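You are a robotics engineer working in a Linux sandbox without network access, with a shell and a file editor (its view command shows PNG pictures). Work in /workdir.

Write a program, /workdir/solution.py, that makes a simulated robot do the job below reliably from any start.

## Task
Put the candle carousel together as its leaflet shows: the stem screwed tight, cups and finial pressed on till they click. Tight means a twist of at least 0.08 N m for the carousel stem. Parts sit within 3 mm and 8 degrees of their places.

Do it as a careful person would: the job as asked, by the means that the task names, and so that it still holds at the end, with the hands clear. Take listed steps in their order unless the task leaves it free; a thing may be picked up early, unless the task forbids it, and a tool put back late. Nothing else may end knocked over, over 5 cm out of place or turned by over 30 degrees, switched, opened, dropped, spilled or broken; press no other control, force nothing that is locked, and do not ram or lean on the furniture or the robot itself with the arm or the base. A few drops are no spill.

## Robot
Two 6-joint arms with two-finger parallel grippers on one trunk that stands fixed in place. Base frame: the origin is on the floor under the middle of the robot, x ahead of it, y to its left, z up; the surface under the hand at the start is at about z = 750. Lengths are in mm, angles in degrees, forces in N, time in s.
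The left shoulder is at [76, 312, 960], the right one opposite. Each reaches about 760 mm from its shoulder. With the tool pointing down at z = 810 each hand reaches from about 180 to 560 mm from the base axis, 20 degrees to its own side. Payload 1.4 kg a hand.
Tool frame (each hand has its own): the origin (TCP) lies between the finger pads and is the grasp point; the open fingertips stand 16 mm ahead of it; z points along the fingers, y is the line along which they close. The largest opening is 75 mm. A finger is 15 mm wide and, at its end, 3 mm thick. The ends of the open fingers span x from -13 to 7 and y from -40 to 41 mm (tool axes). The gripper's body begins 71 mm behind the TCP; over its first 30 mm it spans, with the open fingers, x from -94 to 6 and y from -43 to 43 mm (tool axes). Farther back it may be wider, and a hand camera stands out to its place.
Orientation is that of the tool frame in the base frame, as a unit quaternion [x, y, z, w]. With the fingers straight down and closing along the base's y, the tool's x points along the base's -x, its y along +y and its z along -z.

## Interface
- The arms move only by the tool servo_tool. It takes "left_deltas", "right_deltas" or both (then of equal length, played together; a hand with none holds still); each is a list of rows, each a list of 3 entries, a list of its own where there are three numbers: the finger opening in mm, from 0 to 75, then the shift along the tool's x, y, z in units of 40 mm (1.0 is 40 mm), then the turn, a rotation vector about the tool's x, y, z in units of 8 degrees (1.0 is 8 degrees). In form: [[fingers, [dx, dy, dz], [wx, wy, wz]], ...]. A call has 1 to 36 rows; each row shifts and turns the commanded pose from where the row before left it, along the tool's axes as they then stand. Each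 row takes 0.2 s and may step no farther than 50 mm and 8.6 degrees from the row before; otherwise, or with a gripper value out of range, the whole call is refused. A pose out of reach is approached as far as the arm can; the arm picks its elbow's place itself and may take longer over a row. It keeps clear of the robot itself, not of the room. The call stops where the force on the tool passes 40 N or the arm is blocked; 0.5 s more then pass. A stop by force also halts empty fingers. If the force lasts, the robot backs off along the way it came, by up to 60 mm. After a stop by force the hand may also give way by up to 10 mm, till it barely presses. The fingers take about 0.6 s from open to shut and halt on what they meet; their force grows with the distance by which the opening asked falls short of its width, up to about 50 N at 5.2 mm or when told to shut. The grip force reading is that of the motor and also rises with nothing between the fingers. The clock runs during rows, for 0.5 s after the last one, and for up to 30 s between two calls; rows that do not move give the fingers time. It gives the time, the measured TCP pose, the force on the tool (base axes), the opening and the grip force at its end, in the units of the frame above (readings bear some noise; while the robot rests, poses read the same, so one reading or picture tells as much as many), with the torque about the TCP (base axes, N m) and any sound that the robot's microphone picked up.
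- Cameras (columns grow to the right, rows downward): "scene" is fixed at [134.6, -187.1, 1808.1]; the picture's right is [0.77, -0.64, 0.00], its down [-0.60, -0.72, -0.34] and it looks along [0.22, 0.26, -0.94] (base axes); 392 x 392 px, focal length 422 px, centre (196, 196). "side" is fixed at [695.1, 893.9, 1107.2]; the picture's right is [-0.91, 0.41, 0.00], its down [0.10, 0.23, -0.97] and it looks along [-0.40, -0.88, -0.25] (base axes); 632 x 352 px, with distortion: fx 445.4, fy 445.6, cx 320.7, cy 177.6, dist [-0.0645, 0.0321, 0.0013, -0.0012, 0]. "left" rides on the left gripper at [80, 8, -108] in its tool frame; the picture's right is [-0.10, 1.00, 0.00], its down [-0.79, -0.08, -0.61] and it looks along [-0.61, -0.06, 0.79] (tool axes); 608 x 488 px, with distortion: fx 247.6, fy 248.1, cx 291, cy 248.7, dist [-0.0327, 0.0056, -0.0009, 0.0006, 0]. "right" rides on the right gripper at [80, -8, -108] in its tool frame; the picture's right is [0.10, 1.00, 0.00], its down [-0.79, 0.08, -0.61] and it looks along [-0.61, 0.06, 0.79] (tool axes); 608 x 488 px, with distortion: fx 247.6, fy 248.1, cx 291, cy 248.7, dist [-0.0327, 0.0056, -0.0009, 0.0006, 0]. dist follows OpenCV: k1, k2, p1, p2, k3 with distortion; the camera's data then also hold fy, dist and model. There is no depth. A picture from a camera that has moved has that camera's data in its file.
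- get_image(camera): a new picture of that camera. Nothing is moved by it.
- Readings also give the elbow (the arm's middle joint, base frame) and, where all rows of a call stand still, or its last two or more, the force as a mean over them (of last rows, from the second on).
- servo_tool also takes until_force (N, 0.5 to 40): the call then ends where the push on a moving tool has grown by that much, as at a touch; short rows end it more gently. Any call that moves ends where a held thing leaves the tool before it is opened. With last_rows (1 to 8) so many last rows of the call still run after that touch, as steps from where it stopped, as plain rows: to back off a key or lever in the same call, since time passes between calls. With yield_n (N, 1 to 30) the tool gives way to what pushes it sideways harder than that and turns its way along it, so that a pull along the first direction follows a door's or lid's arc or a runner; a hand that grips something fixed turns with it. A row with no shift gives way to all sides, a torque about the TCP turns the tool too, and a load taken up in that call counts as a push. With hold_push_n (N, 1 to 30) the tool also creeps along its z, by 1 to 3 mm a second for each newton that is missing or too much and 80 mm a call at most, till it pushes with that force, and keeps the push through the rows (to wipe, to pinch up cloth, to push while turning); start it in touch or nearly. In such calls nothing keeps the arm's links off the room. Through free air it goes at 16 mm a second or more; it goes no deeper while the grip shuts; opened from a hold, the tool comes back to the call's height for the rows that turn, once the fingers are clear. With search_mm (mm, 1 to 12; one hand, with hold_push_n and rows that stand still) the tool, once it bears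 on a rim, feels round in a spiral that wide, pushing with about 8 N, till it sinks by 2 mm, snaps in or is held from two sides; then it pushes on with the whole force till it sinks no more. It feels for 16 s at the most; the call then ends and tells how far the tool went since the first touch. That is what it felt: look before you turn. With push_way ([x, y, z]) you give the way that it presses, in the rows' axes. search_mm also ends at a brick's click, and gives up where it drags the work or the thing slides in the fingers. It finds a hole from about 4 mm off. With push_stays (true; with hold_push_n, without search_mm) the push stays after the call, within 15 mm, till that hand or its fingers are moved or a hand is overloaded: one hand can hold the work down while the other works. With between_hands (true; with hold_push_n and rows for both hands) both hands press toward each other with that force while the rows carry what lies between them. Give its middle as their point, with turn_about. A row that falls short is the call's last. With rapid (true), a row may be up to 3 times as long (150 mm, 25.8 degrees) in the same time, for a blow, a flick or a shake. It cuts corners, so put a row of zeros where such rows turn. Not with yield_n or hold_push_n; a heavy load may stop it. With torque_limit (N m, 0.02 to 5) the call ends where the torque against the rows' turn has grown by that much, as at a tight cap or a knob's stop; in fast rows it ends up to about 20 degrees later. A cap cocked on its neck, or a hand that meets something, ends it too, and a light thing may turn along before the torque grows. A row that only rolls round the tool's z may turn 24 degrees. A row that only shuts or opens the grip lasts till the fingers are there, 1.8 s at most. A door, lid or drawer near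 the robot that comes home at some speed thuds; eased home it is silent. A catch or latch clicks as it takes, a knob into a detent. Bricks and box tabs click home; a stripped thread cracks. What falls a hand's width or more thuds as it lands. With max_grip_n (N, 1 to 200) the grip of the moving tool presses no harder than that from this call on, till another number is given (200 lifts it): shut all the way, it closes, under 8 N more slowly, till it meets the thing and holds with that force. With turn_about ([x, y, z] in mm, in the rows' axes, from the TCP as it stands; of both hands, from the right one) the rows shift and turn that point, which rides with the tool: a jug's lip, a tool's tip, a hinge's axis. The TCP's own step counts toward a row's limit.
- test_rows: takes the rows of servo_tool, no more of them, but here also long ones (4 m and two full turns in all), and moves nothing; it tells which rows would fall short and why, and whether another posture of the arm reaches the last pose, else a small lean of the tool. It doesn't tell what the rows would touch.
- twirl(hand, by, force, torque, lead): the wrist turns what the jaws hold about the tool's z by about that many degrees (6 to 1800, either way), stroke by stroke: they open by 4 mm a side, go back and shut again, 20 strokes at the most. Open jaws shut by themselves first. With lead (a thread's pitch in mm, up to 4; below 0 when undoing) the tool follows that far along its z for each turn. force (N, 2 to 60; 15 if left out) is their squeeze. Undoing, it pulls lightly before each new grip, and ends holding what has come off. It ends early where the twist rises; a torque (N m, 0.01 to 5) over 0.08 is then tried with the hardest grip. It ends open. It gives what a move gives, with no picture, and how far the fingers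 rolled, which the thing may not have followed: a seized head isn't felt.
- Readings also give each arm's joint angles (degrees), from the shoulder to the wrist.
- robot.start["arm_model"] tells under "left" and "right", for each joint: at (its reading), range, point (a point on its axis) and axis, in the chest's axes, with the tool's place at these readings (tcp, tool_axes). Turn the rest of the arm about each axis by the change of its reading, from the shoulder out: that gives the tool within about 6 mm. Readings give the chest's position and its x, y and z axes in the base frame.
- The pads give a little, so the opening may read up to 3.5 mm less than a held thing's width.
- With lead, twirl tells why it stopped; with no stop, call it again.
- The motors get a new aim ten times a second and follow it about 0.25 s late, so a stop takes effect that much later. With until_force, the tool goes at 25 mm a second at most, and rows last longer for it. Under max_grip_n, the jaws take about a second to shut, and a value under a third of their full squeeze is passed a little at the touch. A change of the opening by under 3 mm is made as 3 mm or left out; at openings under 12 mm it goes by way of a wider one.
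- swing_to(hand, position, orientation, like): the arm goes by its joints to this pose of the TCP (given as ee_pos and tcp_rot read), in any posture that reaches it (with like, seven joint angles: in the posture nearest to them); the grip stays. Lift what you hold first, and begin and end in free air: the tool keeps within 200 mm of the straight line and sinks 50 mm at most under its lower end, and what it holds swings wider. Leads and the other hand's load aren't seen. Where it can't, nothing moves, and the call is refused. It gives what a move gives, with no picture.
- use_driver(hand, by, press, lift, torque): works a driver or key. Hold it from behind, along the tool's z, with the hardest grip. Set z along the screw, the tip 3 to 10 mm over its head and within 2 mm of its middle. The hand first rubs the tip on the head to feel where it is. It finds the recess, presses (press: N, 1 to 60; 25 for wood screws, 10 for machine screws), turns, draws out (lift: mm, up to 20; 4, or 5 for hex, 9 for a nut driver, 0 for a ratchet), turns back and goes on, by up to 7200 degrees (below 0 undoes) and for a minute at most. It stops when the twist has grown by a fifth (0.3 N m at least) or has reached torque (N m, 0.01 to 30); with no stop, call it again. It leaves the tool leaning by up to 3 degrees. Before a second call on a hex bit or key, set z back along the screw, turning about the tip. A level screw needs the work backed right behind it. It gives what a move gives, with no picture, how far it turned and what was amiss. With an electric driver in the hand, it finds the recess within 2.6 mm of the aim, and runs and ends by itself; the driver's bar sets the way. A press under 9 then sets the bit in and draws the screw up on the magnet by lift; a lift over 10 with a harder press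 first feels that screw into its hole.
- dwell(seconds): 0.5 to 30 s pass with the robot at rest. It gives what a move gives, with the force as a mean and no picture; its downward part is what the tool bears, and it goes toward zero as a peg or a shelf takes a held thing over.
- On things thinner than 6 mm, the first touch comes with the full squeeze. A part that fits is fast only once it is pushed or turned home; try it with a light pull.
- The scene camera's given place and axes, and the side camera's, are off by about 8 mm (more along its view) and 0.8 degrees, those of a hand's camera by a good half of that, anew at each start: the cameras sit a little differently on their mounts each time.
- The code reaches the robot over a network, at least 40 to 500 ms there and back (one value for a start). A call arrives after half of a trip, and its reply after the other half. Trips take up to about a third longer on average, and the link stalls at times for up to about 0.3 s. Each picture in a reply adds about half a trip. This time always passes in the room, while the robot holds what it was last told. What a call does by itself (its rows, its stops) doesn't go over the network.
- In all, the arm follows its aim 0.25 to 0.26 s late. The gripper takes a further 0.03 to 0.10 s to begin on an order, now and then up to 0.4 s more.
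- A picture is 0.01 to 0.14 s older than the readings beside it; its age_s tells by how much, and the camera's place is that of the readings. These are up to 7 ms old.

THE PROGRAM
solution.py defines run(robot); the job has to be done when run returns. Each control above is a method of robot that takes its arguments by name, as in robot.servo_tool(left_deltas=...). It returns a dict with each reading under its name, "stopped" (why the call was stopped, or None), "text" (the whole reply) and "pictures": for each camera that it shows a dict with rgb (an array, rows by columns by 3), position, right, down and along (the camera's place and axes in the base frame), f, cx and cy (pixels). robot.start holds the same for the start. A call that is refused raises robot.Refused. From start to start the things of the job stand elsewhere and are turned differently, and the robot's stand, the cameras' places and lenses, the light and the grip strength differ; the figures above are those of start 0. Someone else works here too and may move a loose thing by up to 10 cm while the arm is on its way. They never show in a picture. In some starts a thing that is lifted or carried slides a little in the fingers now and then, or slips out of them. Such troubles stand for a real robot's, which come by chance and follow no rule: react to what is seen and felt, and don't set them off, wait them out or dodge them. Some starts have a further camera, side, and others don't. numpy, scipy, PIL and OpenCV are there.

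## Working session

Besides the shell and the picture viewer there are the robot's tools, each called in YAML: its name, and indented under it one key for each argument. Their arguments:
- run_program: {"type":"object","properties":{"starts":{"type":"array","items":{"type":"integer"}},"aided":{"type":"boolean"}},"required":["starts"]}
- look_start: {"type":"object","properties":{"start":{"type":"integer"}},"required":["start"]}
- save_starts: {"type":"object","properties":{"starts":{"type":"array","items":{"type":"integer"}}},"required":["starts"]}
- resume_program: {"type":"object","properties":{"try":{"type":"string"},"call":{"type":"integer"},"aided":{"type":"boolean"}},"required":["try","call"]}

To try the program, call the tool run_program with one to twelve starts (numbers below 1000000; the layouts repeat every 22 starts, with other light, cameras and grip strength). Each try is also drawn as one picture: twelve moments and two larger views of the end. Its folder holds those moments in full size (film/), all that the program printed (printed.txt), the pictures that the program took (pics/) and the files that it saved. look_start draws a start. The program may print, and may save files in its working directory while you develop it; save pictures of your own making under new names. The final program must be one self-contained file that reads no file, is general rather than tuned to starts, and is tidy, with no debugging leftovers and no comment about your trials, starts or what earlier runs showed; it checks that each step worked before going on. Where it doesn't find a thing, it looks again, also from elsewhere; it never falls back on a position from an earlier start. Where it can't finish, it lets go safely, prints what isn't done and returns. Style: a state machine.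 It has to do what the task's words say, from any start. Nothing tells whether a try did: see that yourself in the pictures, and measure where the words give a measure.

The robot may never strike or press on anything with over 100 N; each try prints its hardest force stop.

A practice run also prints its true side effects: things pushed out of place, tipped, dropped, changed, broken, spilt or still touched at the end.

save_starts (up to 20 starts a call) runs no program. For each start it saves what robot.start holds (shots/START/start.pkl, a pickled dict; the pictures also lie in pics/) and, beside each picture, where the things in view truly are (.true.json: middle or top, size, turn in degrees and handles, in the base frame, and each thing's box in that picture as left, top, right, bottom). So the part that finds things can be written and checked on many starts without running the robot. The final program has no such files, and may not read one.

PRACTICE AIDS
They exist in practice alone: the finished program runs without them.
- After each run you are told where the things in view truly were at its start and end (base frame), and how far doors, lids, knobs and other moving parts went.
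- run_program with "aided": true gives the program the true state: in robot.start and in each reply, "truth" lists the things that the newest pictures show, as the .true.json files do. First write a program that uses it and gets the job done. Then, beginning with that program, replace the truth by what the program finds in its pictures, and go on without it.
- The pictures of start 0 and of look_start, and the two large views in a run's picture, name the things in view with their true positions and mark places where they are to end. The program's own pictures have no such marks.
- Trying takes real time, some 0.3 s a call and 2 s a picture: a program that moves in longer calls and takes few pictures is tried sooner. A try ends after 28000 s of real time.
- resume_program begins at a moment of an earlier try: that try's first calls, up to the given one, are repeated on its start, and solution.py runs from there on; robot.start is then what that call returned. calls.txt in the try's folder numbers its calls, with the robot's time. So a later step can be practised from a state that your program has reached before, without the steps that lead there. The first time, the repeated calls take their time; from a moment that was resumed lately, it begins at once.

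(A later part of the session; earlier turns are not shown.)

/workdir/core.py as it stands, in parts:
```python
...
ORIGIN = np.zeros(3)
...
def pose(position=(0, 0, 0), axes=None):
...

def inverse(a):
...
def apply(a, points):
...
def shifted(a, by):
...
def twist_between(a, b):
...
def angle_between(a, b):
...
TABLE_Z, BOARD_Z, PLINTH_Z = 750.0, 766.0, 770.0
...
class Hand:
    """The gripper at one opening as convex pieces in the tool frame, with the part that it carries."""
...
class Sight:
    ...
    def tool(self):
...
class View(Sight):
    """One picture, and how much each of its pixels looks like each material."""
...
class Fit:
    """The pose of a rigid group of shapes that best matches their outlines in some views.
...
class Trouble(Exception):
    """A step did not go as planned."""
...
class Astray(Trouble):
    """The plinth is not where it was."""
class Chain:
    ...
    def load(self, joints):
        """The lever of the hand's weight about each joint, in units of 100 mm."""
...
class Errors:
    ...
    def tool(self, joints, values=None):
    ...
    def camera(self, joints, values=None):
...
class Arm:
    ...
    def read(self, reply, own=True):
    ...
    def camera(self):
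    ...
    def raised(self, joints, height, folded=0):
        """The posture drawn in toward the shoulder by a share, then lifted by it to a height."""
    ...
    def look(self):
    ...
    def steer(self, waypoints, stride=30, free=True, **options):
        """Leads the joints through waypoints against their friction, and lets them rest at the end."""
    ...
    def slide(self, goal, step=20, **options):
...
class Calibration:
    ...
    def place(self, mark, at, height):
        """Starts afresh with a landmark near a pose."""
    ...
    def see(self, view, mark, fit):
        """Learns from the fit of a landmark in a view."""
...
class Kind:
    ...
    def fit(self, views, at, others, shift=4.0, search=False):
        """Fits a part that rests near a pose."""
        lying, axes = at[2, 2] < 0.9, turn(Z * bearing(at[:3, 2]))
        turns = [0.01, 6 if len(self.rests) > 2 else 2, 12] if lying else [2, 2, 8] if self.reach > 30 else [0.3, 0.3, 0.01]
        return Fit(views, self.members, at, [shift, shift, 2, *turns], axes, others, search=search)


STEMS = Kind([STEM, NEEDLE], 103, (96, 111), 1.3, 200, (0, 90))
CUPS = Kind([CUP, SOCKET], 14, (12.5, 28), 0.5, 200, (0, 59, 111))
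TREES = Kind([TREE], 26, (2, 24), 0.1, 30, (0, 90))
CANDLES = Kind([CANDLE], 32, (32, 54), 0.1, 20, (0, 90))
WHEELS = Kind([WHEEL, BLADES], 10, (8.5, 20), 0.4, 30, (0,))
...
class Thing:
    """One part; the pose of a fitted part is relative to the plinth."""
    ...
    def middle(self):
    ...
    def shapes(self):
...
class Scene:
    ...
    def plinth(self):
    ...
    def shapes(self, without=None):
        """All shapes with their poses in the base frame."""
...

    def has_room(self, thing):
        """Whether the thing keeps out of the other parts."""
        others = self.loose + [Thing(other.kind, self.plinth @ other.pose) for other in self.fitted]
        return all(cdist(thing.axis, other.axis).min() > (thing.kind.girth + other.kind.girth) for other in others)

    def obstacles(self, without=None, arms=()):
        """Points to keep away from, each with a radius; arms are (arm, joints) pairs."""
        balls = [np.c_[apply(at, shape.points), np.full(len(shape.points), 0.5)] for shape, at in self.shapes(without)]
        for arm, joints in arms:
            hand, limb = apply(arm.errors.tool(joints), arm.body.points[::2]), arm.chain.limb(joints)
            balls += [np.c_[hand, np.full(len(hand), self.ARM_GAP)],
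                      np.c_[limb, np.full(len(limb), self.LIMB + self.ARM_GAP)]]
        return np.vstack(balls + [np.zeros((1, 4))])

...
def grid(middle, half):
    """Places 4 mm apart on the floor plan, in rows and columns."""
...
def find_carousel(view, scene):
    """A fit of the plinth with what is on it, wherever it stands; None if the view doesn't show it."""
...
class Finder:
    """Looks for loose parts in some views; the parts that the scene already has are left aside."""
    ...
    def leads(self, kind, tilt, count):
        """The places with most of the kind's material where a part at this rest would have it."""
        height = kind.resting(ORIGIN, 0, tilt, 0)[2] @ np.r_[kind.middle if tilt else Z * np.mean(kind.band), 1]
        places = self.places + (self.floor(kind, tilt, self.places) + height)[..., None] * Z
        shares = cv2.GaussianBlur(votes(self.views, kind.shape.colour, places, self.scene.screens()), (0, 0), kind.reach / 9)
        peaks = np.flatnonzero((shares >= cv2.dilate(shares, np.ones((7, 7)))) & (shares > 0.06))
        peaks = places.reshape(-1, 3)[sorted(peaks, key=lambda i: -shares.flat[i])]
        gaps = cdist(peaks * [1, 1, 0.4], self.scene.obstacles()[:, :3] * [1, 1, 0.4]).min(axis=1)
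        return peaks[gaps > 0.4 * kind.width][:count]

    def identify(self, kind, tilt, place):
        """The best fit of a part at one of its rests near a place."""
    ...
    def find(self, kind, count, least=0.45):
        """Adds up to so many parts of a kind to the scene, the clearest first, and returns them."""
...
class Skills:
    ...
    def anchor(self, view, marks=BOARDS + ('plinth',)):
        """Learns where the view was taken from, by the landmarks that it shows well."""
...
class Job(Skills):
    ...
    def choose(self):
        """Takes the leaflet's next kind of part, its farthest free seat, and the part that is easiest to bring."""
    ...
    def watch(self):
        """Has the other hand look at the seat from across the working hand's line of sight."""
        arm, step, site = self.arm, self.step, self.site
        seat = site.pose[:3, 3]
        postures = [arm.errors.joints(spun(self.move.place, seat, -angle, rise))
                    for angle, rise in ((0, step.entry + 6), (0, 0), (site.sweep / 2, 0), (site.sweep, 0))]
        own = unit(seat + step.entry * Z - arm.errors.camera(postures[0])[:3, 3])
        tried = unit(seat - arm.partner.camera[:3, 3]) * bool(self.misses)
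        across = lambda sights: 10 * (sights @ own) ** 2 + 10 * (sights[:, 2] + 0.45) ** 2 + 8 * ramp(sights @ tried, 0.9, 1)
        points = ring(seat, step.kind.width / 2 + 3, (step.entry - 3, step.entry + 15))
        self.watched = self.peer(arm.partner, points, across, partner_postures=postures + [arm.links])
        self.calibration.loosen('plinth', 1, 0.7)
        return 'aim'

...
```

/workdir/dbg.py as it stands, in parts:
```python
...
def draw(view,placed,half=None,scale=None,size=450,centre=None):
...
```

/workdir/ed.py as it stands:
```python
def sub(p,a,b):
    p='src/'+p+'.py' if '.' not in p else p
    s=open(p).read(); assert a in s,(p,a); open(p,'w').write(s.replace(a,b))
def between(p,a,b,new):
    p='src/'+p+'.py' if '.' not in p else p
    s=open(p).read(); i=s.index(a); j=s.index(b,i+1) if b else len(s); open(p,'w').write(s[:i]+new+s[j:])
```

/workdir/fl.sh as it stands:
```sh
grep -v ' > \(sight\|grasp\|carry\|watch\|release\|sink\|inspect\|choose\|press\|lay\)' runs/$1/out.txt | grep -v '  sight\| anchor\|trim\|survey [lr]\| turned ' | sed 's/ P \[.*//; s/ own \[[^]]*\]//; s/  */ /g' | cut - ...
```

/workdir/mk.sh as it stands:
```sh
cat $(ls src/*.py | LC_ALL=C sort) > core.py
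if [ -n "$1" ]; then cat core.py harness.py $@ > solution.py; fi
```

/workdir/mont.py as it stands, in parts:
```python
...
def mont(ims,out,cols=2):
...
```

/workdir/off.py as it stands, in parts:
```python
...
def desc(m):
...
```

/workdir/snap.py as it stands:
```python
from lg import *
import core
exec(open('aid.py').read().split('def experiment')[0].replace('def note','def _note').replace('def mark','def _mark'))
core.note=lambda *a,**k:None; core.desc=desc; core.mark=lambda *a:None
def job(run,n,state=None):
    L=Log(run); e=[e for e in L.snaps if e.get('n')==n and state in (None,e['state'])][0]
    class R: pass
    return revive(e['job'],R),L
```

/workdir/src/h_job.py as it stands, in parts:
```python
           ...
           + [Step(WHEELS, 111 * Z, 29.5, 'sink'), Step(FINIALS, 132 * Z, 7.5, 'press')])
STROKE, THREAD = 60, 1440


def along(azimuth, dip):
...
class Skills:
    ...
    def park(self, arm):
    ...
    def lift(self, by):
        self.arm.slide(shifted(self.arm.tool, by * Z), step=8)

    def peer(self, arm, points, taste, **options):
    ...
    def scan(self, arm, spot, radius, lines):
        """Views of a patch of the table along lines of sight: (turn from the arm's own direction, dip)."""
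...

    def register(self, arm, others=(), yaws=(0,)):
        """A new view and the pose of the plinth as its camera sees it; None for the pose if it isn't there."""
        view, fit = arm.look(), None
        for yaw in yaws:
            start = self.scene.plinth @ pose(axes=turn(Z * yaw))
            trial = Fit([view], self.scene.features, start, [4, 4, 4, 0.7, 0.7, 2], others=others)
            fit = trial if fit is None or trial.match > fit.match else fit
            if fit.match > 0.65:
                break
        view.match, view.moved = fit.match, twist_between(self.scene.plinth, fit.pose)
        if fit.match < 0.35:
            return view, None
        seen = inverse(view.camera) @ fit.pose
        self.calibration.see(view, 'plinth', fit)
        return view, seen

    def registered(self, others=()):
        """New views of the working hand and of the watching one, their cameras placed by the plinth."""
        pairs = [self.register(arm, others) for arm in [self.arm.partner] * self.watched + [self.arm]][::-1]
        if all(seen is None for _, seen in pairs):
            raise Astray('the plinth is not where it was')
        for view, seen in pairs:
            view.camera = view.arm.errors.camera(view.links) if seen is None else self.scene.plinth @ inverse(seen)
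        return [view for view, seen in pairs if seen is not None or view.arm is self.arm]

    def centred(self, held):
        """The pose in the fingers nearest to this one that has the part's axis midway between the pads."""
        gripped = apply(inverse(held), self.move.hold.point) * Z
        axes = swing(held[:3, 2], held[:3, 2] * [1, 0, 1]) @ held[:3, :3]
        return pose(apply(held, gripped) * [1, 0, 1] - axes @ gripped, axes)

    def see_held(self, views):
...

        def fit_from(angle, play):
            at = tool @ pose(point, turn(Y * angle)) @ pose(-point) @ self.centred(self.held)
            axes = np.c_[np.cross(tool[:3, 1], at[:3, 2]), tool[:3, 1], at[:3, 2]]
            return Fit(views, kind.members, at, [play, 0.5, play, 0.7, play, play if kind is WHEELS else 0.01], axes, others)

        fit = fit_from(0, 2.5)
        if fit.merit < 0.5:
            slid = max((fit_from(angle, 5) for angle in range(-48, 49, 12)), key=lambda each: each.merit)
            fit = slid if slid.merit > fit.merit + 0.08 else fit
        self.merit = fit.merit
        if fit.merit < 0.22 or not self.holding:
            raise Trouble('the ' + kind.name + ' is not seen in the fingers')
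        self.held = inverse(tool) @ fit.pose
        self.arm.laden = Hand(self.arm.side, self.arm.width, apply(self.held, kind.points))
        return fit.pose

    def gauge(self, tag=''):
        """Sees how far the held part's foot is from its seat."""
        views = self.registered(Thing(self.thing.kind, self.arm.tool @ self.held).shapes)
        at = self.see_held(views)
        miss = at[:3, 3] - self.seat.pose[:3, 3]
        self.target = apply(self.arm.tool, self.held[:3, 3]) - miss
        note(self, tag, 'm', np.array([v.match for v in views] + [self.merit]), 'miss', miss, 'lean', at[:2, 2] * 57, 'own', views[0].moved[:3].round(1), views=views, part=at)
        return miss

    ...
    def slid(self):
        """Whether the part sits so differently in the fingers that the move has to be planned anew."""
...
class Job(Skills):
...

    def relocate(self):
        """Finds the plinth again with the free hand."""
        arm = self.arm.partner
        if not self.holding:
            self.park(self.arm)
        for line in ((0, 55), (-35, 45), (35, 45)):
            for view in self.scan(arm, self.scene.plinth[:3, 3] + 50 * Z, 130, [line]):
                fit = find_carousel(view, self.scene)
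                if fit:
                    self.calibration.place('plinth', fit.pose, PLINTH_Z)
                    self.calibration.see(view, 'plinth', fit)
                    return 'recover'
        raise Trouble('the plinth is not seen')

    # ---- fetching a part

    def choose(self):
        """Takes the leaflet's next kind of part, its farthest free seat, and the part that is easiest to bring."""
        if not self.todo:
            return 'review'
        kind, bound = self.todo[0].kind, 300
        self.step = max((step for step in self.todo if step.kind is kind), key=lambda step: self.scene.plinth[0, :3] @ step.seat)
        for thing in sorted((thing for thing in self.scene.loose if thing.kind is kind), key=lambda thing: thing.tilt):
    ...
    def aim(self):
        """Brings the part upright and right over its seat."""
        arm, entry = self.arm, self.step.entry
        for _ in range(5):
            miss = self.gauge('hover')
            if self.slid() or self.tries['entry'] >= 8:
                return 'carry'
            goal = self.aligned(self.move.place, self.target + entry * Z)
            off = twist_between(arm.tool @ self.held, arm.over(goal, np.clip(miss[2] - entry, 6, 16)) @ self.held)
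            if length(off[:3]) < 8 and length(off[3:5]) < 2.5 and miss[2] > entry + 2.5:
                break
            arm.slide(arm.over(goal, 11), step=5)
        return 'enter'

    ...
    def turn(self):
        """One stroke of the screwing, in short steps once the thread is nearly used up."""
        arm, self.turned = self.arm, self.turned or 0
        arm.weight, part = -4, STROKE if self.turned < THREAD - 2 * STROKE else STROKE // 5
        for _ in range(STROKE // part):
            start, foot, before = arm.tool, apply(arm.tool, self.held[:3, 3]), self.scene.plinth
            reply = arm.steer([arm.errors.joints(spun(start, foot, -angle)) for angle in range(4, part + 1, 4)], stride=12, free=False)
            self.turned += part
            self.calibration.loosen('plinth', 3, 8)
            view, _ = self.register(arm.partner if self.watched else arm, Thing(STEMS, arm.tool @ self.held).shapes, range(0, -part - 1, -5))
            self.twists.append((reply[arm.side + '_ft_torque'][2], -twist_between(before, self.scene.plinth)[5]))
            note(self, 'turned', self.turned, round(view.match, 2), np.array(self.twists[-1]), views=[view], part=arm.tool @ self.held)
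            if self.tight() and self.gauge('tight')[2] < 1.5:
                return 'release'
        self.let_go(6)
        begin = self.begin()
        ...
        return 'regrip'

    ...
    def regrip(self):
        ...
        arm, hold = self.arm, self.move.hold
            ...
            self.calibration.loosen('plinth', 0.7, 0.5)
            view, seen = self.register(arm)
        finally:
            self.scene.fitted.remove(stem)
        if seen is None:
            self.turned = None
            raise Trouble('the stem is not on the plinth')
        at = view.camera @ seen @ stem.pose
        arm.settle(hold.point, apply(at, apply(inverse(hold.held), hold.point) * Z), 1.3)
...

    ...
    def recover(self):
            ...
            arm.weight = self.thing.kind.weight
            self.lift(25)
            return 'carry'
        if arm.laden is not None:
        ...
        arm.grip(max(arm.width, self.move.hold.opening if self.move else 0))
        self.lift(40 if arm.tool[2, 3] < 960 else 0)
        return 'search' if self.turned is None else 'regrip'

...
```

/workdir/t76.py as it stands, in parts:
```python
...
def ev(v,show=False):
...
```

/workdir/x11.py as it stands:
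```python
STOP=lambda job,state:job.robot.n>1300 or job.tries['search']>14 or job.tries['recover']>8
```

```bash
cd /workdir; export OMP_NUM_THREADS=1; sed -i '/^print(.v0/,$d' t76.py; cat >> t76.py <<'E'
def mk2(trig,margin,pen,mix,k=10):
    def sc(f,ref):
        m,n=f[5],f[6]; w=n/(n+k); return (1-mix)*(m@w)/max(w.sum(),1e-6)+mix*f[3]-pen*angle_between(f[2][:3,2],ref[2][:3,2])
    def v(F):
        if sc(F[0],F[0])>=trig: return F[0]
        b=max(F[1:],key=lambda f:sc(f,F[0])); return b if sc(b,F[0])>sc(F[0],F[0])+margin else F[0]
    return v
for trig in (.5,.6):
  for margin in (.02,.05):
    for mix in (0,1):
        print(trig,margin,mix,[ev(mk2(trig,margin,pen,mix)) for pen in (.002,.004,.006,.008)])
ev(mk2(.6,.03,.004,0),True)
E
python t76.py | cut -c1-120 | grep -v '^   slid'
```

```text
0.5 0.02 0 [[9, 40], [8, 53], [6, 68], [6, 88]]
0.5 0.02 1 [[10, 47], [8, 65], [7, 85], [7, 102]]
0.5 0.05 0 [[6, 49], [6, 60], [6, 77], [6, 100]]
0.5 0.05 1 [[9, 52], [7, 71], [7, 92], [7, 108]]
0.6 0.02 0 [[10, 36], [8, 49], [6, 64], [6, 84]]
0.6 0.02 1 [[10, 45], [8, 63], [7, 83], [7, 100]]
0.6 0.05 0 [[6, 45], [6, 56], [6, 73], [6, 96]]
0.6 0.05 1 [[9, 50], [7, 69], [7, 90], [7, 106]]
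   fits 032_start66 999 finial 1 2 22 [0.38 0.48] [26 34]
   fits 032_start66 1046 finial 5 1 -24 [0.42 0.55] [31 35]
   fits 032_start66 1025 finial 1 7 -18 [0.41 0.54] [30 34]
   fits 032_start66 1042 finial 3 2 -21 [0.23 0.64] [28 36]
   fits 033_start49 770 finial 3 1 36 [0.58 0.64] [43 43]
   fits 035_start61 568 cup 1 2 -13 [0.29 0.36] [71 43]
```

```bash
cd /workdir; grep -v ' > \(sight\|grasp\|release\|sink\|inspect\|choose\|press\|lay\)' runs/035_start62/out.txt | awk '($1>405 && $1<520) || /^[a-z]/' | sed 's/  */ /g' | cut -c1-170 | head -70
```

```text
carry: test drop
carry: test drop
408 choose cup [553. 244. 780.] 0 l c16 l0 a7 0/0>0/0 seat 16 
412 target cup 0.9 [-0.2 -1.9 0.7 0. -0.1 0. ] T [555, 243, 780] 67 0 P [469, 98] 174
412 sight cup 0.53 [ 1.2 -1.9 -0.3 0.2 -4. -1.8] 
414 above 0.83 [ 1.2 4.1 -0.3 -0. -0. 0. ] T [555, 243, 780] 67 0 P [469, 98] 174
420 grip 1.1 17.7 59.4 
421 > carry cpu 89
421 DROP plinth shifted 
423 > watch cpu 89
426 hover m [0.04 0.37 0.54] miss [ 8.67 -2.02 26.44] lean [-0.99 2.21] own [-1.3 1.4 0.2] T [536, 86, 807] -166 2 P [469, 98] 174
433 trim 0.28 [ 4.26 -2.52 19.23] 
440 landed m [0.02 0.4 0.52] miss [ 3.37 -1.11 15.39] lean [1.21 2.37] own [ 2. -1.5 -0.4] T [532, 87, 797] -166 1 P [469, 98] 174
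444 hover m [0.04 0.37 0.54] miss [ 7.13 -2.37 21.56] lean [0.37 2.38] own [-1.4 0.2 -0.6] T [535, 85, 802] -166 1 P [469, 98] 174
448 trim 0.4 [ 2.91 -1.91 16.25] 
455 landed m [0.03 0.39 0.53] miss [ 2.88 -2.24 15.84] lean [2.14 2.36] own [ 2.5 -3.2 -1. ] T [531, 85, 797] -165 0 P [469, 98] 174
459 hover m [0.03 0.36 0.52] miss [ 3.63 -2.72 15.9 ] lean [0.96 1.5 ] own [-0.8 -0.7 -0.3] T [531, 85, 797] -165 0 P [469, 98] 174
465 trim 0.29 [ 3.11 -1.5 15.83] 
472 landed m [0.03 0.4 0.54] miss [ 3.65 -1.13 15.08] lean [0.97 0.16] own [ 1.8 -1.3 -0.7] T [531, 85, 797] -160 3 P [470, 98] 174
474 > watch cpu 96
aim: the plinth is not where it was
477 > relocate cpu 100
relocate: the plinth is not seen
483 > recover cpu 118
486 > carry cpu 118
489 > watch cpu 119
aim: the plinth is not where it was
492 > relocate cpu 124
498 > recover cpu 142
501 > carry cpu 142
503 > watch cpu 142
506 hover m [0.88 0.79 0.76] miss [-0.81 0.81 11.92] lean [-4.42 -1.79] own [ 2.5 -4.3 2.3] T [511, 46, 796] -160 5 P [470, 98] 174
509 hover m [0.83 0.87 0.74] miss [ 4.74 0.5 17.15] lean [-2.06 0.01] own [-1.4 -2.6 0.7] T [517, 46, 801] -160 1 P [470, 98] 174
516 trim 0.03 [ 2.4 -1.59 13.56] 
carry: test drop
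carry: test drop
carry: test drop
carry: test drop
carry: test drop
carry: test drop
end cpu 403.907620517
```

```bash
cd /workdir; export OMP_NUM_THREADS=1; python - <<'E'
import pickle,numpy as np
ev=pickle.load(open('gauges.pkl','rb'))
m=sorted((round(float(e['m'][:-1].max()),2),e['run'],e['n'],e['kind'],list(map(float,e['m']))) for e in ev)
for r in m[:22]: print(r)
E
grep -h ' turned ' runs/03[2-5]*/out.txt | awk '{print $4}' | sort -n | awk '{a[NR]=$1} END {print a[1],a[int(NR*.01)],a[int(NR*.05)],a[int(NR*.5)]}'
```

```text
(0.36, '035_start62', 459, 'cup', [0.03, 0.36, 0.52])
(0.37, '035_start62', 426, 'cup', [0.04, 0.37, 0.54])
(0.37, '035_start62', 444, 'cup', [0.04, 0.37, 0.54])
(0.39, '035_start62', 455, 'cup', [0.03, 0.39, 0.53])
(0.4, '035_start62', 440, 'cup', [0.02, 0.4, 0.52])
(0.4, '035_start62', 472, 'cup', [0.03, 0.4, 0.54])
(0.51, '032_start55', 486, 'tree', [0.46, 0.51, 0.42])
(0.52, '032_start52', 782, 'finial', [0.51, 0.52, 0.35])
(0.55, '032_start52', 558, 'tree', [0.55, 0.45, 0.61])
(0.55, '032_start55', 490, 'tree', [0.55, 0.52, 0.46])
(0.55, '035_start60', 499, 'cup', [0.55, 0.44])
(0.55, '035_start63', 711, 'tree', [0.55, 0.54, 0.45])
(0.55, '035_start63', 728, 'tree', [0.55, 0.55, 0.43])
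(0.55, '035_start63', 740, 'tree', [0.55, 0.55, 0.44])
(0.56, '032_start52', 797, 'finial', [0.56, 0.54, 0.41])
(0.56, '035_start63', 725, 'tree', [0.54, 0.56, 0.43])
(0.57, '035_start63', 721, 'tree', [0.56, 0.57, 0.43])
(0.58, '032_start58', 541, 'tree', [0.58, 0.45, 0.4])
(0.59, '032_start58', 572, 'tree', [0.59, 0.54, 0.48])
(0.59, '035_start63', 629, 'tree', [0.59, 0.46, 0.48])
(0.59, '035_start63', 718, 'tree', [0.59, 0.56, 0.42])
(0.59, '035_start63', 733, 'tree', [0.58, 0.59, 0.46])
0.56 0.62 0.66 0.76
```

```bash
cd /workdir; export OMP_NUM_THREADS=1; python - <<'E'
from ed import *
sub('h_job','''        self.arm.slide(shifted(self.arm.tool, by * Z), step=8)
''','''        """Raises the working hand: straight up, or by the shoulder where that is out of reach."""
        arm = self.arm
        way = np.array(arm.line(arm.tool, shifted(arm.tool, by * Z), 8))
        arm.steer(way if arm.chain.margin(way).min() > -2 else [arm.raised(arm.links, arm.measured[2, 3] + by)])
''')
between('h_job','    def register(self','    def centred','''    def register(self, arm, others=(), yaws=(0,)):
        """A new view, and the pose of the plinth as its camera sees it; the view's match tells how well."""
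        view, fit = arm.look(), None
        for yaw in yaws:
            start = self.scene.plinth @ pose(axes=turn(Z * yaw))
            trial = Fit([view], self.scene.features, start, [4, 4, 4, 0.7, 0.7, 2], others=others)
            fit = trial if fit is None or trial.match > fit.match else fit
            if fit.match > 0.65:
                break
        view.match, view.plinth = fit.match, inverse(view.camera) @ fit.pose
        view.moved = twist_between(self.scene.plinth, fit.pose)
        if fit.match > SURE:
            self.calibration.see(view, 'plinth', fit)
        return view

    def registered(self, others=()):
        """New views of the working hand and of the watching one, their cameras placed by the plinth."""
        views = [self.register(arm, others) for arm in [self.arm.partner] * self.watched + [self.arm]][::-1]
        if max(view.match for view in views) <= SURE:
            raise Astray('the plinth is not where it was')
        for view in views:
            view.camera = self.scene.plinth @ inverse(view.plinth) if view.match > FAINT else view.arm.errors.camera(view.links)
        return [view for view in views if view.match > FAINT or view.arm is self.arm]

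''')
sub('h_job','STROKE, THREAD = 60, 1440\n','STROKE, THREAD = 60, 1440\nFAINT, SURE = 0.35, 0.44\n')
between('h_job','        def fit_from(angle, play):','    def gauge','''        def fit_from(angle, play):
            at = tool @ pose(point, turn(Y * angle)) @ pose(-point) @ self.centred(self.held)
            axes = np.c_[np.cross(tool[:3, 1], at[:3, 2]), tool[:3, 1], at[:3, 2]]
            at = Fit(views, kind.members, at, [play, 0.5, play, 0.7, play, play if kind is WHEELS else 0.01], axes, others).pose
            return kind.clarity(views, at, others), at

        clarity, at = fit_from(0, 2.5)
        if clarity < 0.55:
            slides = [fit_from(angle, 5) for angle in range(-36, 37, 12)]
            clarity, at = max([(clarity, at)] + slides, key=lambda fit: fit[0] - 0.05 * (fit[1] is not at)
                              - 0.002 * angle_between(fit[1][:3, 2], at[:3, 2]))
        self.merit = clarity
        if clarity < 0.22 or not self.holding:
            raise Trouble('the ' + kind.name + ' is not seen in the fingers')
        self.held = inverse(tool) @ at
        self.arm.laden = Hand(self.arm.side, self.arm.width, apply(self.held, kind.points))
        return at

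''')
sub('f_scene','''        return Fit(views, self.members, at, [shift, shift, 2, *turns], axes, others, search=search)
''','''        return Fit(views, self.members, at, [shift, shift, 2, *turns], axes, others, search=search)

    def clarity(self, views, at, others):
        """How clearly the views show a part at a pose, if each of them may be a little off."""
        fits = [Fit([view], self.members, at, [1, 1, 1, 0.3, 0.3, 0.01], others=others, reaches=(3, 1.5)) for view in views]
        return np.average([fit.merit for fit in fits], weights=[1 - 10 / (len(fit.hits) + 10.1) for fit in fits])
''')
sub('h_job','''            if self.slid() or self.tries['entry'] >= 8:
                return 'carry'
''','''            if self.slid() or self.tries['entry'] >= 8:
                self.tries['entry'] += 1
                self.misses.append(9 * X)
                return 'carry'
''')
sub('h_job','''            view, _ = self.register(arm.partner''','''            view = self.register(arm.partner''')
sub('h_job','''            view, seen = self.register(arm)
        finally:
            self.scene.fitted.remove(stem)
        if seen is None:
''','''            view = self.register(arm)
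        finally:
            self.scene.fitted.remove(stem)
        if view.match < FAINT:
''')
sub('h_job','view.camera @ seen @ stem.pose','view.camera @ view.plinth @ stem.pose')
sub('h_job','''                view, seen = self.register(arm)
                views += [view] * (seen is not None)
''','''                view = self.register(arm)
                views += [view] * (view.match > SURE)
''')
between('h_job','    def relocate(self):','    # ---- fetching','''    def relocate(self):
        """Takes the working hand aside, and finds the plinth again with the other one."""
        scene, arm = self.scene, self.arm.partner
        scene.floor = PLINTH_Z + 150
        self.lift(40 * (self.arm.tool[2, 3] < 960))
        self.park(self.arm)
        for line in ((0, 55), (-35, 45), (35, 45), (0, 75)):
            for view in self.scan(arm, scene.plinth[:3, 3] + 50 * Z, 130, [line]):
                fit = find_carousel(view, scene)
                if fit:
                    self.calibration.place('plinth', fit.pose, PLINTH_Z)
                    self.calibration.see(view, 'plinth', fit)
                    return 'recover'
        raise Trouble('the plinth is not seen')

''')
sub('h_job','''            self.lift(25)
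            return 'carry\'''','''            self.lift(25 * (arm.tool[2, 3] < 960))
            return 'carry\'''')
sub('h_job','self.lift(40 if arm.tool[2, 3] < 960 else 0)','self.lift(40 * (arm.tool[2, 3] < 960))')
# parts of other colours may lie on one another
between('f_scene','    def has_room','    def obstacles','''    def has_room(self, thing):
        """Whether the thing keeps out of the other parts, and well away from those of its own colour."""
        others = self.loose + [Thing(other.kind, self.plinth @ other.pose) for other in self.fitted]
        room = lambda a, b: a.girth + b.girth if a.shape.colour == b.shape.colour else (a.width + b.width) / 4
        return all(cdist(thing.axis, other.axis).min() > room(thing.kind, other.kind) for other in others)

''')
sub('fz_find','''        gaps = cdist(peaks * [1, 1, 0.4], self.scene.obstacles()[:, :3] * [1, 1, 0.4]).min(axis=1)
''','''        alike = [apply(at, shape.points) for shape, at in self.scene.shapes() if shape.colour in (kind.shape.colour, 'pin')]
        gaps = cdist(peaks * [1, 1, 0.4], np.vstack(alike + [ORIGIN]) * [1, 1, 0.4]).min(axis=1)
''')
E
sh mk.sh; grep -n 'register\b\|register(' src/h_job.py; cat t63.py; sh fl.sh 035_start60 | grep -A14 'DROP tree'
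```

```text
159:    def register(self, arm, others=(), yaws=(0,)):
176:        views = [self.register(arm, others) for arm in [self.arm.partner] * self.watched + [self.arm]][::-1]
572:            view = self.register(arm.partner if self.watched else arm, Thing(STEMS, arm.tool @ self.held).shapes, range(0, -part - 1, -5))
604:            view = self.register(arm)
638:                view = self.register(arm)
from snap import *
L=Log('033_start56'); sv=[e for e in L.snaps if 'views' in e][1]
class C: marks=sv['marks']
S=Scene(C); S.sheet=sv['sheet']; S.loose=[Thing(KN[k],p) for k,p in sv['loose']]
V=[L.view(*v) for v in sv['views']]
F=Finder(S,V); t0=time.process_time()
for tilt in STEMS.rests:
    for p in F.leads(STEMS,tilt,3):
        th=F.identify(STEMS,tilt,p); print(tilt,p,round(th.merit,2),th.middle,th.pose[:3,3],th.tilt,time.process_time()-t0)
th=F.find(STEMS,1)
if th:
    th=th[0]; mont([draw(v,th.shapes,size=300) for v in V if v.shows(th.axis).any()][:8],'v1.png',4)
    J,_=job('033_start56',32,'choose'); J.calibration.marks=sv['marks']; J.scene.loose=S.loose; t0=time.process_time(); J.choose(); print(desc(J.move),J.site.aimed,J.site.pose[:3,3],time.process_time()-t0)
550 DROP tree [ 476. -165. 818.] 7.5 
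carry: test drop
550 > recover cpu 149
554 > search cpu 149
580 found tree 0.48 [ 532. -242. 763.] 90 
580 choose tree [ 504. -268. 792.] 0 r c11 l-39 a10 29/39>20/39 seat 11 
582 target tree 0.65 [ 1.9 1.4 -0.2 -0. 0. 0. ] T [507, -275, 795] -90 0
585 above 0.69 [-0.2 0.8 -0.3 0.1 -0. -0. ] T [507, -275, 795] -90 0
593 grip 1.2 24.9 29.7 
599 hover m [0.76 0.52 0.48] miss [ 3.86 9.56 29.31] lean [-2.46 -1.45] T [531, -11, 829] -109 2
608 landed m [0.73 0.54 0.41] miss [-0.95 -0.26 8.13] lean [-0.81 1.1 ] T [528, -19, 807] -110 2
612 sunk m [0.66 0.54 0.39] miss [-0.03 -0.73 0.24] lean [-0.37 -0.02] T [529, -20, 799] -110 0
617 check tree 0.59 166 [ 0.6 0. -0.2 1. -2.3 -0. ] T [529, -21, 799] -111 0
617 > search cpu 172
617 choose tree [ 532. -242. 763.] 90 r c32 l107 a13 106/34>165/19 [338. -78. 763.] 88 
```

```bash
cd /workdir; export OMP_NUM_THREADS=1; python - <<'E'
from ed import *
sub('h_job','''                self.misses.append(9 * X)
''','')
sub('h_job',"* bool(self.misses)","* bool(self.tries['entry'])")
E
sh mk.sh; cat >> snap.py <<'E'
def views_between(J,L,a,b):
    C=pickle.load(open(L.d+'/calls.pkl','rb'))[1]; k=-1; out=[]
    for n,name,kw,r in C:
        if name=='get_image': k+=1
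        if n>b: break
        if n>=a and name!='get_image':
            for arm in J.arms: arm.read(r,False)
        if n>=a and name=='get_image':
            arm=J.arms[kw['camera']=='right']; v=View({**arm.lens,'rgb':cv2.imread(L.files[k])[...,::-1]},arm.camera,[(x.hand,x.tool) for x in (arm,arm.partner)]); v.arm,v.links,v.n=arm,arm.links,n; out.append(v)
    return out
E
cat > t78.py <<'E'
from snap import *
J,L=job('035_start60',554,'search'); V=views_between(J,L,554,580); print([v.n for v in V],J.hint,J.missing)
for v in V: J.anchor(v)
for i in range(0,len(V),2):
    F=Finder(J.scene,V[i:i+2],grid(J.hint[:2],(200,200)))
    for tilt in TREES.rests:
        for p in F.leads(TREES,tilt,3):
            th=F.identify(TREES,tilt,p); print(i,tilt,p,round(th.merit,2),th.middle.round(),round(th.tilt),J.scene.has_room(th))
mont([draw(v,J.scene.shapes(),half=300,centre=(304,244),size=600) for v in V[:2]],'v1.png',2)
E
python t78.py
```

```text
[557, 559, 561, 563, 565, 567, 569, 571, 573, 575, 578, 580] [ 468.45 -167.89  766.  ] Counter({<core.Kind object at 0x7fb452aa2e90>: 1})
0 0 [ 492.45 -143.89  777.76] 0.36 [ 485. -147.  793.] 0 True
0 0 [ 668.45 -123.89  763.  ] 0.05 [ 674. -124.  776.] 0 True
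0 0 [668.45 -47.89 763.  ] 0.04 [672. -49. 776.] 0 True
0 90 [ 492.45 -143.89  777.56] 0.68 [ 491. -134.  785.] 90 True
0 90 [ 668.45 -123.89  762.8 ] 0.1 [ 666. -122.  763.] 90 True
0 90 [664.45 -51.89 762.8 ] 0.05 [665. -54. 763.] 90 True
2 0 [ 492.45 -143.89  777.76] 0.18 [ 486. -149.  791.] 0 True
2 0 [ 664.45 -131.89  763.  ] 0.0 [ 665. -129.  776.] 0 True
2 0 [664.45 -31.89 763.  ] 0.01 [667. -34. 776.] 0 True
2 90 [ 492.45 -143.89  777.56] 0.68 [ 493. -134.  781.] 90 True
2 90 [ 664.45 -131.89  762.8 ] 0.1 [ 668. -132.  763.] 90 True
2 90 [664.45 -31.89 762.8 ] 0.03 [667. -36. 763.] 90 True
4 0 [ 492.45 -147.89  777.76] 0.14 [ 486. -153.  791.] 0 True
4 0 [ 656.45 -167.89  763.  ] 0.01 [ 656. -165.  776.] 0 True
4 0 [ 540.45 -263.89  777.76] 0.71 [ 525. -269.  774.] 0 True
4 90 [ 492.45 -147.89  777.56] 0.59 [ 499. -133.  778.] 90 True
4 90 [ 656.45 -167.89  762.8 ] 0.01 [ 657. -167.  763.] 90 True
4 90 [ 536.45 -263.89  777.56] 0.63 [ 536. -269.  763.] 89 True
6 0 [ 484.45 -143.89  777.76] 0.3 [ 484. -146.  791.] 0 True
6 0 [ 668.45 -115.89  763.  ] 0.06 [ 673. -115.  776.] 0 True
6 0 [668.45 -35.89 763.  ] 0.01 [667. -34. 776.] 0 True
6 90 [ 484.45 -143.89  777.56] 0.29 [ 485. -137.  779.] 89 True
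6 90 [ 668.45 -115.89  762.8 ] 0.11 [ 664. -119.  763.] 90 True
6 90 [668.45 -35.89 762.8 ] 0.03 [662. -34. 763.] 90 True
8 0 [ 496.45 -111.89  777.76] 0.31 [ 495. -117.  791.] 0 True
8 0 [460.45 -91.89 777.76] 0.08 [459. -91. 791.] 0 True
8 90 [ 496.45 -111.89  777.56] 0.21 [ 500. -120.  778.] 90 True
8 90 [460.45 -91.89 777.56] 0.02 [460. -93. 778.] 90 True
10 0 [ 484.45 -151.89  777.76] 0.41 [ 481. -160.  791.] 0 True
10 0 [ 652.45 -235.89  763.  ] 0.0 [ 652. -236.  776.] 0 True
10 0 [ 668.45 -159.89  763.  ] 0.0 [ 669. -160.  776.] 0 True
10 90 [ 484.45 -151.89  777.56] 0.6 [ 490. -142.  779.] 90 True
10 90 [ 652.45 -235.89  762.8 ] 0.01 [ 652. -234.  763.] 90 True
10 90 [ 668.45 -159.89  762.8 ] 0.06 [ 671. -157.  763.] 90 True
```

View /workdir/v1.png

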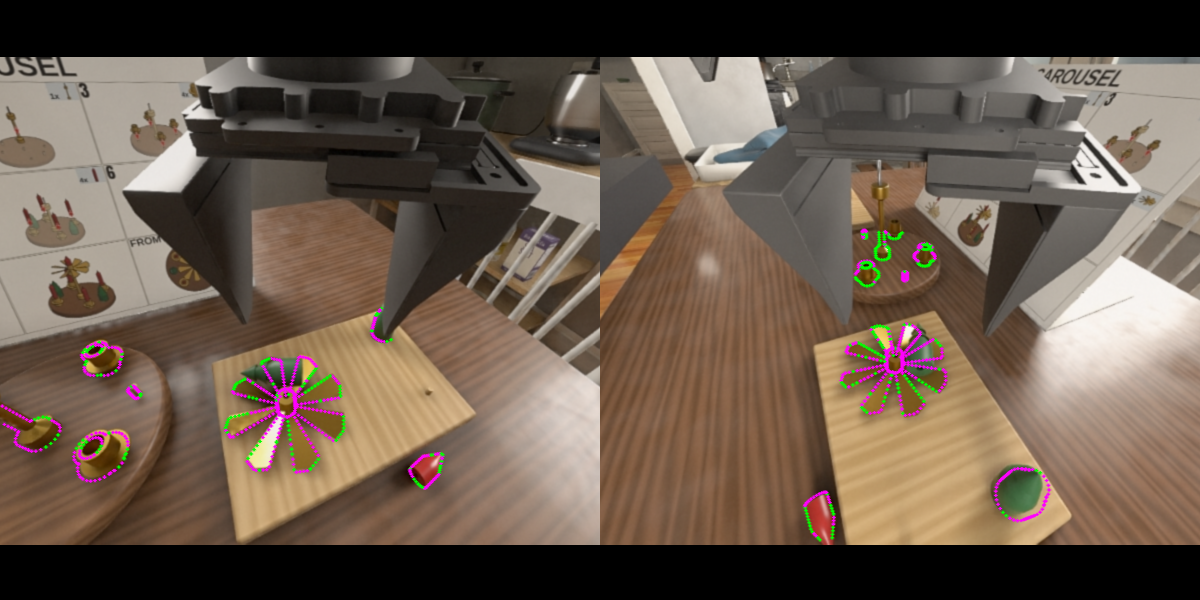

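```bash
cd /workdir; export OMP_NUM_THREADS=1; cat > t79.py <<'E'
from snap import *
J,L=job('035_start60',554,'search'); V=views_between(J,L,554,559)
for v in V: J.anchor(v)
J.scene.loose=[t for t in J.scene.loose if t.kind is not TREES]
print([ (t.middle,t.tilt) for t in Finder(J.scene,V,grid(J.hint[:2],(200,200))).find(TREES,1)])
for s in (0,2,4,6):
    J.scene.slack=s; t0=time.process_time(); r=J.choose(); print(s,r,desc(J.move),J.site.aimed,time.process_time()-t0)
E
python t79.py
```

```text
[(array([ 506.41, -266.9 ,  792.28]), 0.04293783908105369)]
0 sight r c11 l-39 a10 10/40>20/39 True 3.191112478
2 sight r c9 l-50 a7 10/50>10/49 True 3.0483636710000006
4 sight r c8 l-50 a7 10/50>10/49 True 2.6857528540000004
6 sight r c7 l-39 a7 10/40>30/39 True 2.112512303999999
```

```bash
cd /workdir; export OMP_NUM_THREADS=1; sed -i 's/^J.scene.loose=.*/K=[t for t in J.scene.loose if t.kind is TREES]/; s/^for s in/J.scene.loose.remove(K[0])\nfor s in/' t79.py; python t79.py
```

```text
[(array([ 490.49, -134.34,  785.27]), 90.42319440355051)]
0 sight l c16 l90 a10 -21/50>0/0 False 23.768837592999997
2 sight r c10 l90 a10 -23/10>0/0 False 23.932731894
4 sight l c38 l-59 a10 -80/35>-9/59 True 1.0102362720000002
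6 sight l c28 l-59 a7 -80/35>-9/59 True 1.1798151830000023
```

```bash
cd /workdir; sh mk.sh aid.py x11.py; python -c "import ast;ast.parse(open('solution.py').read())"
```

```text
(no output)
```

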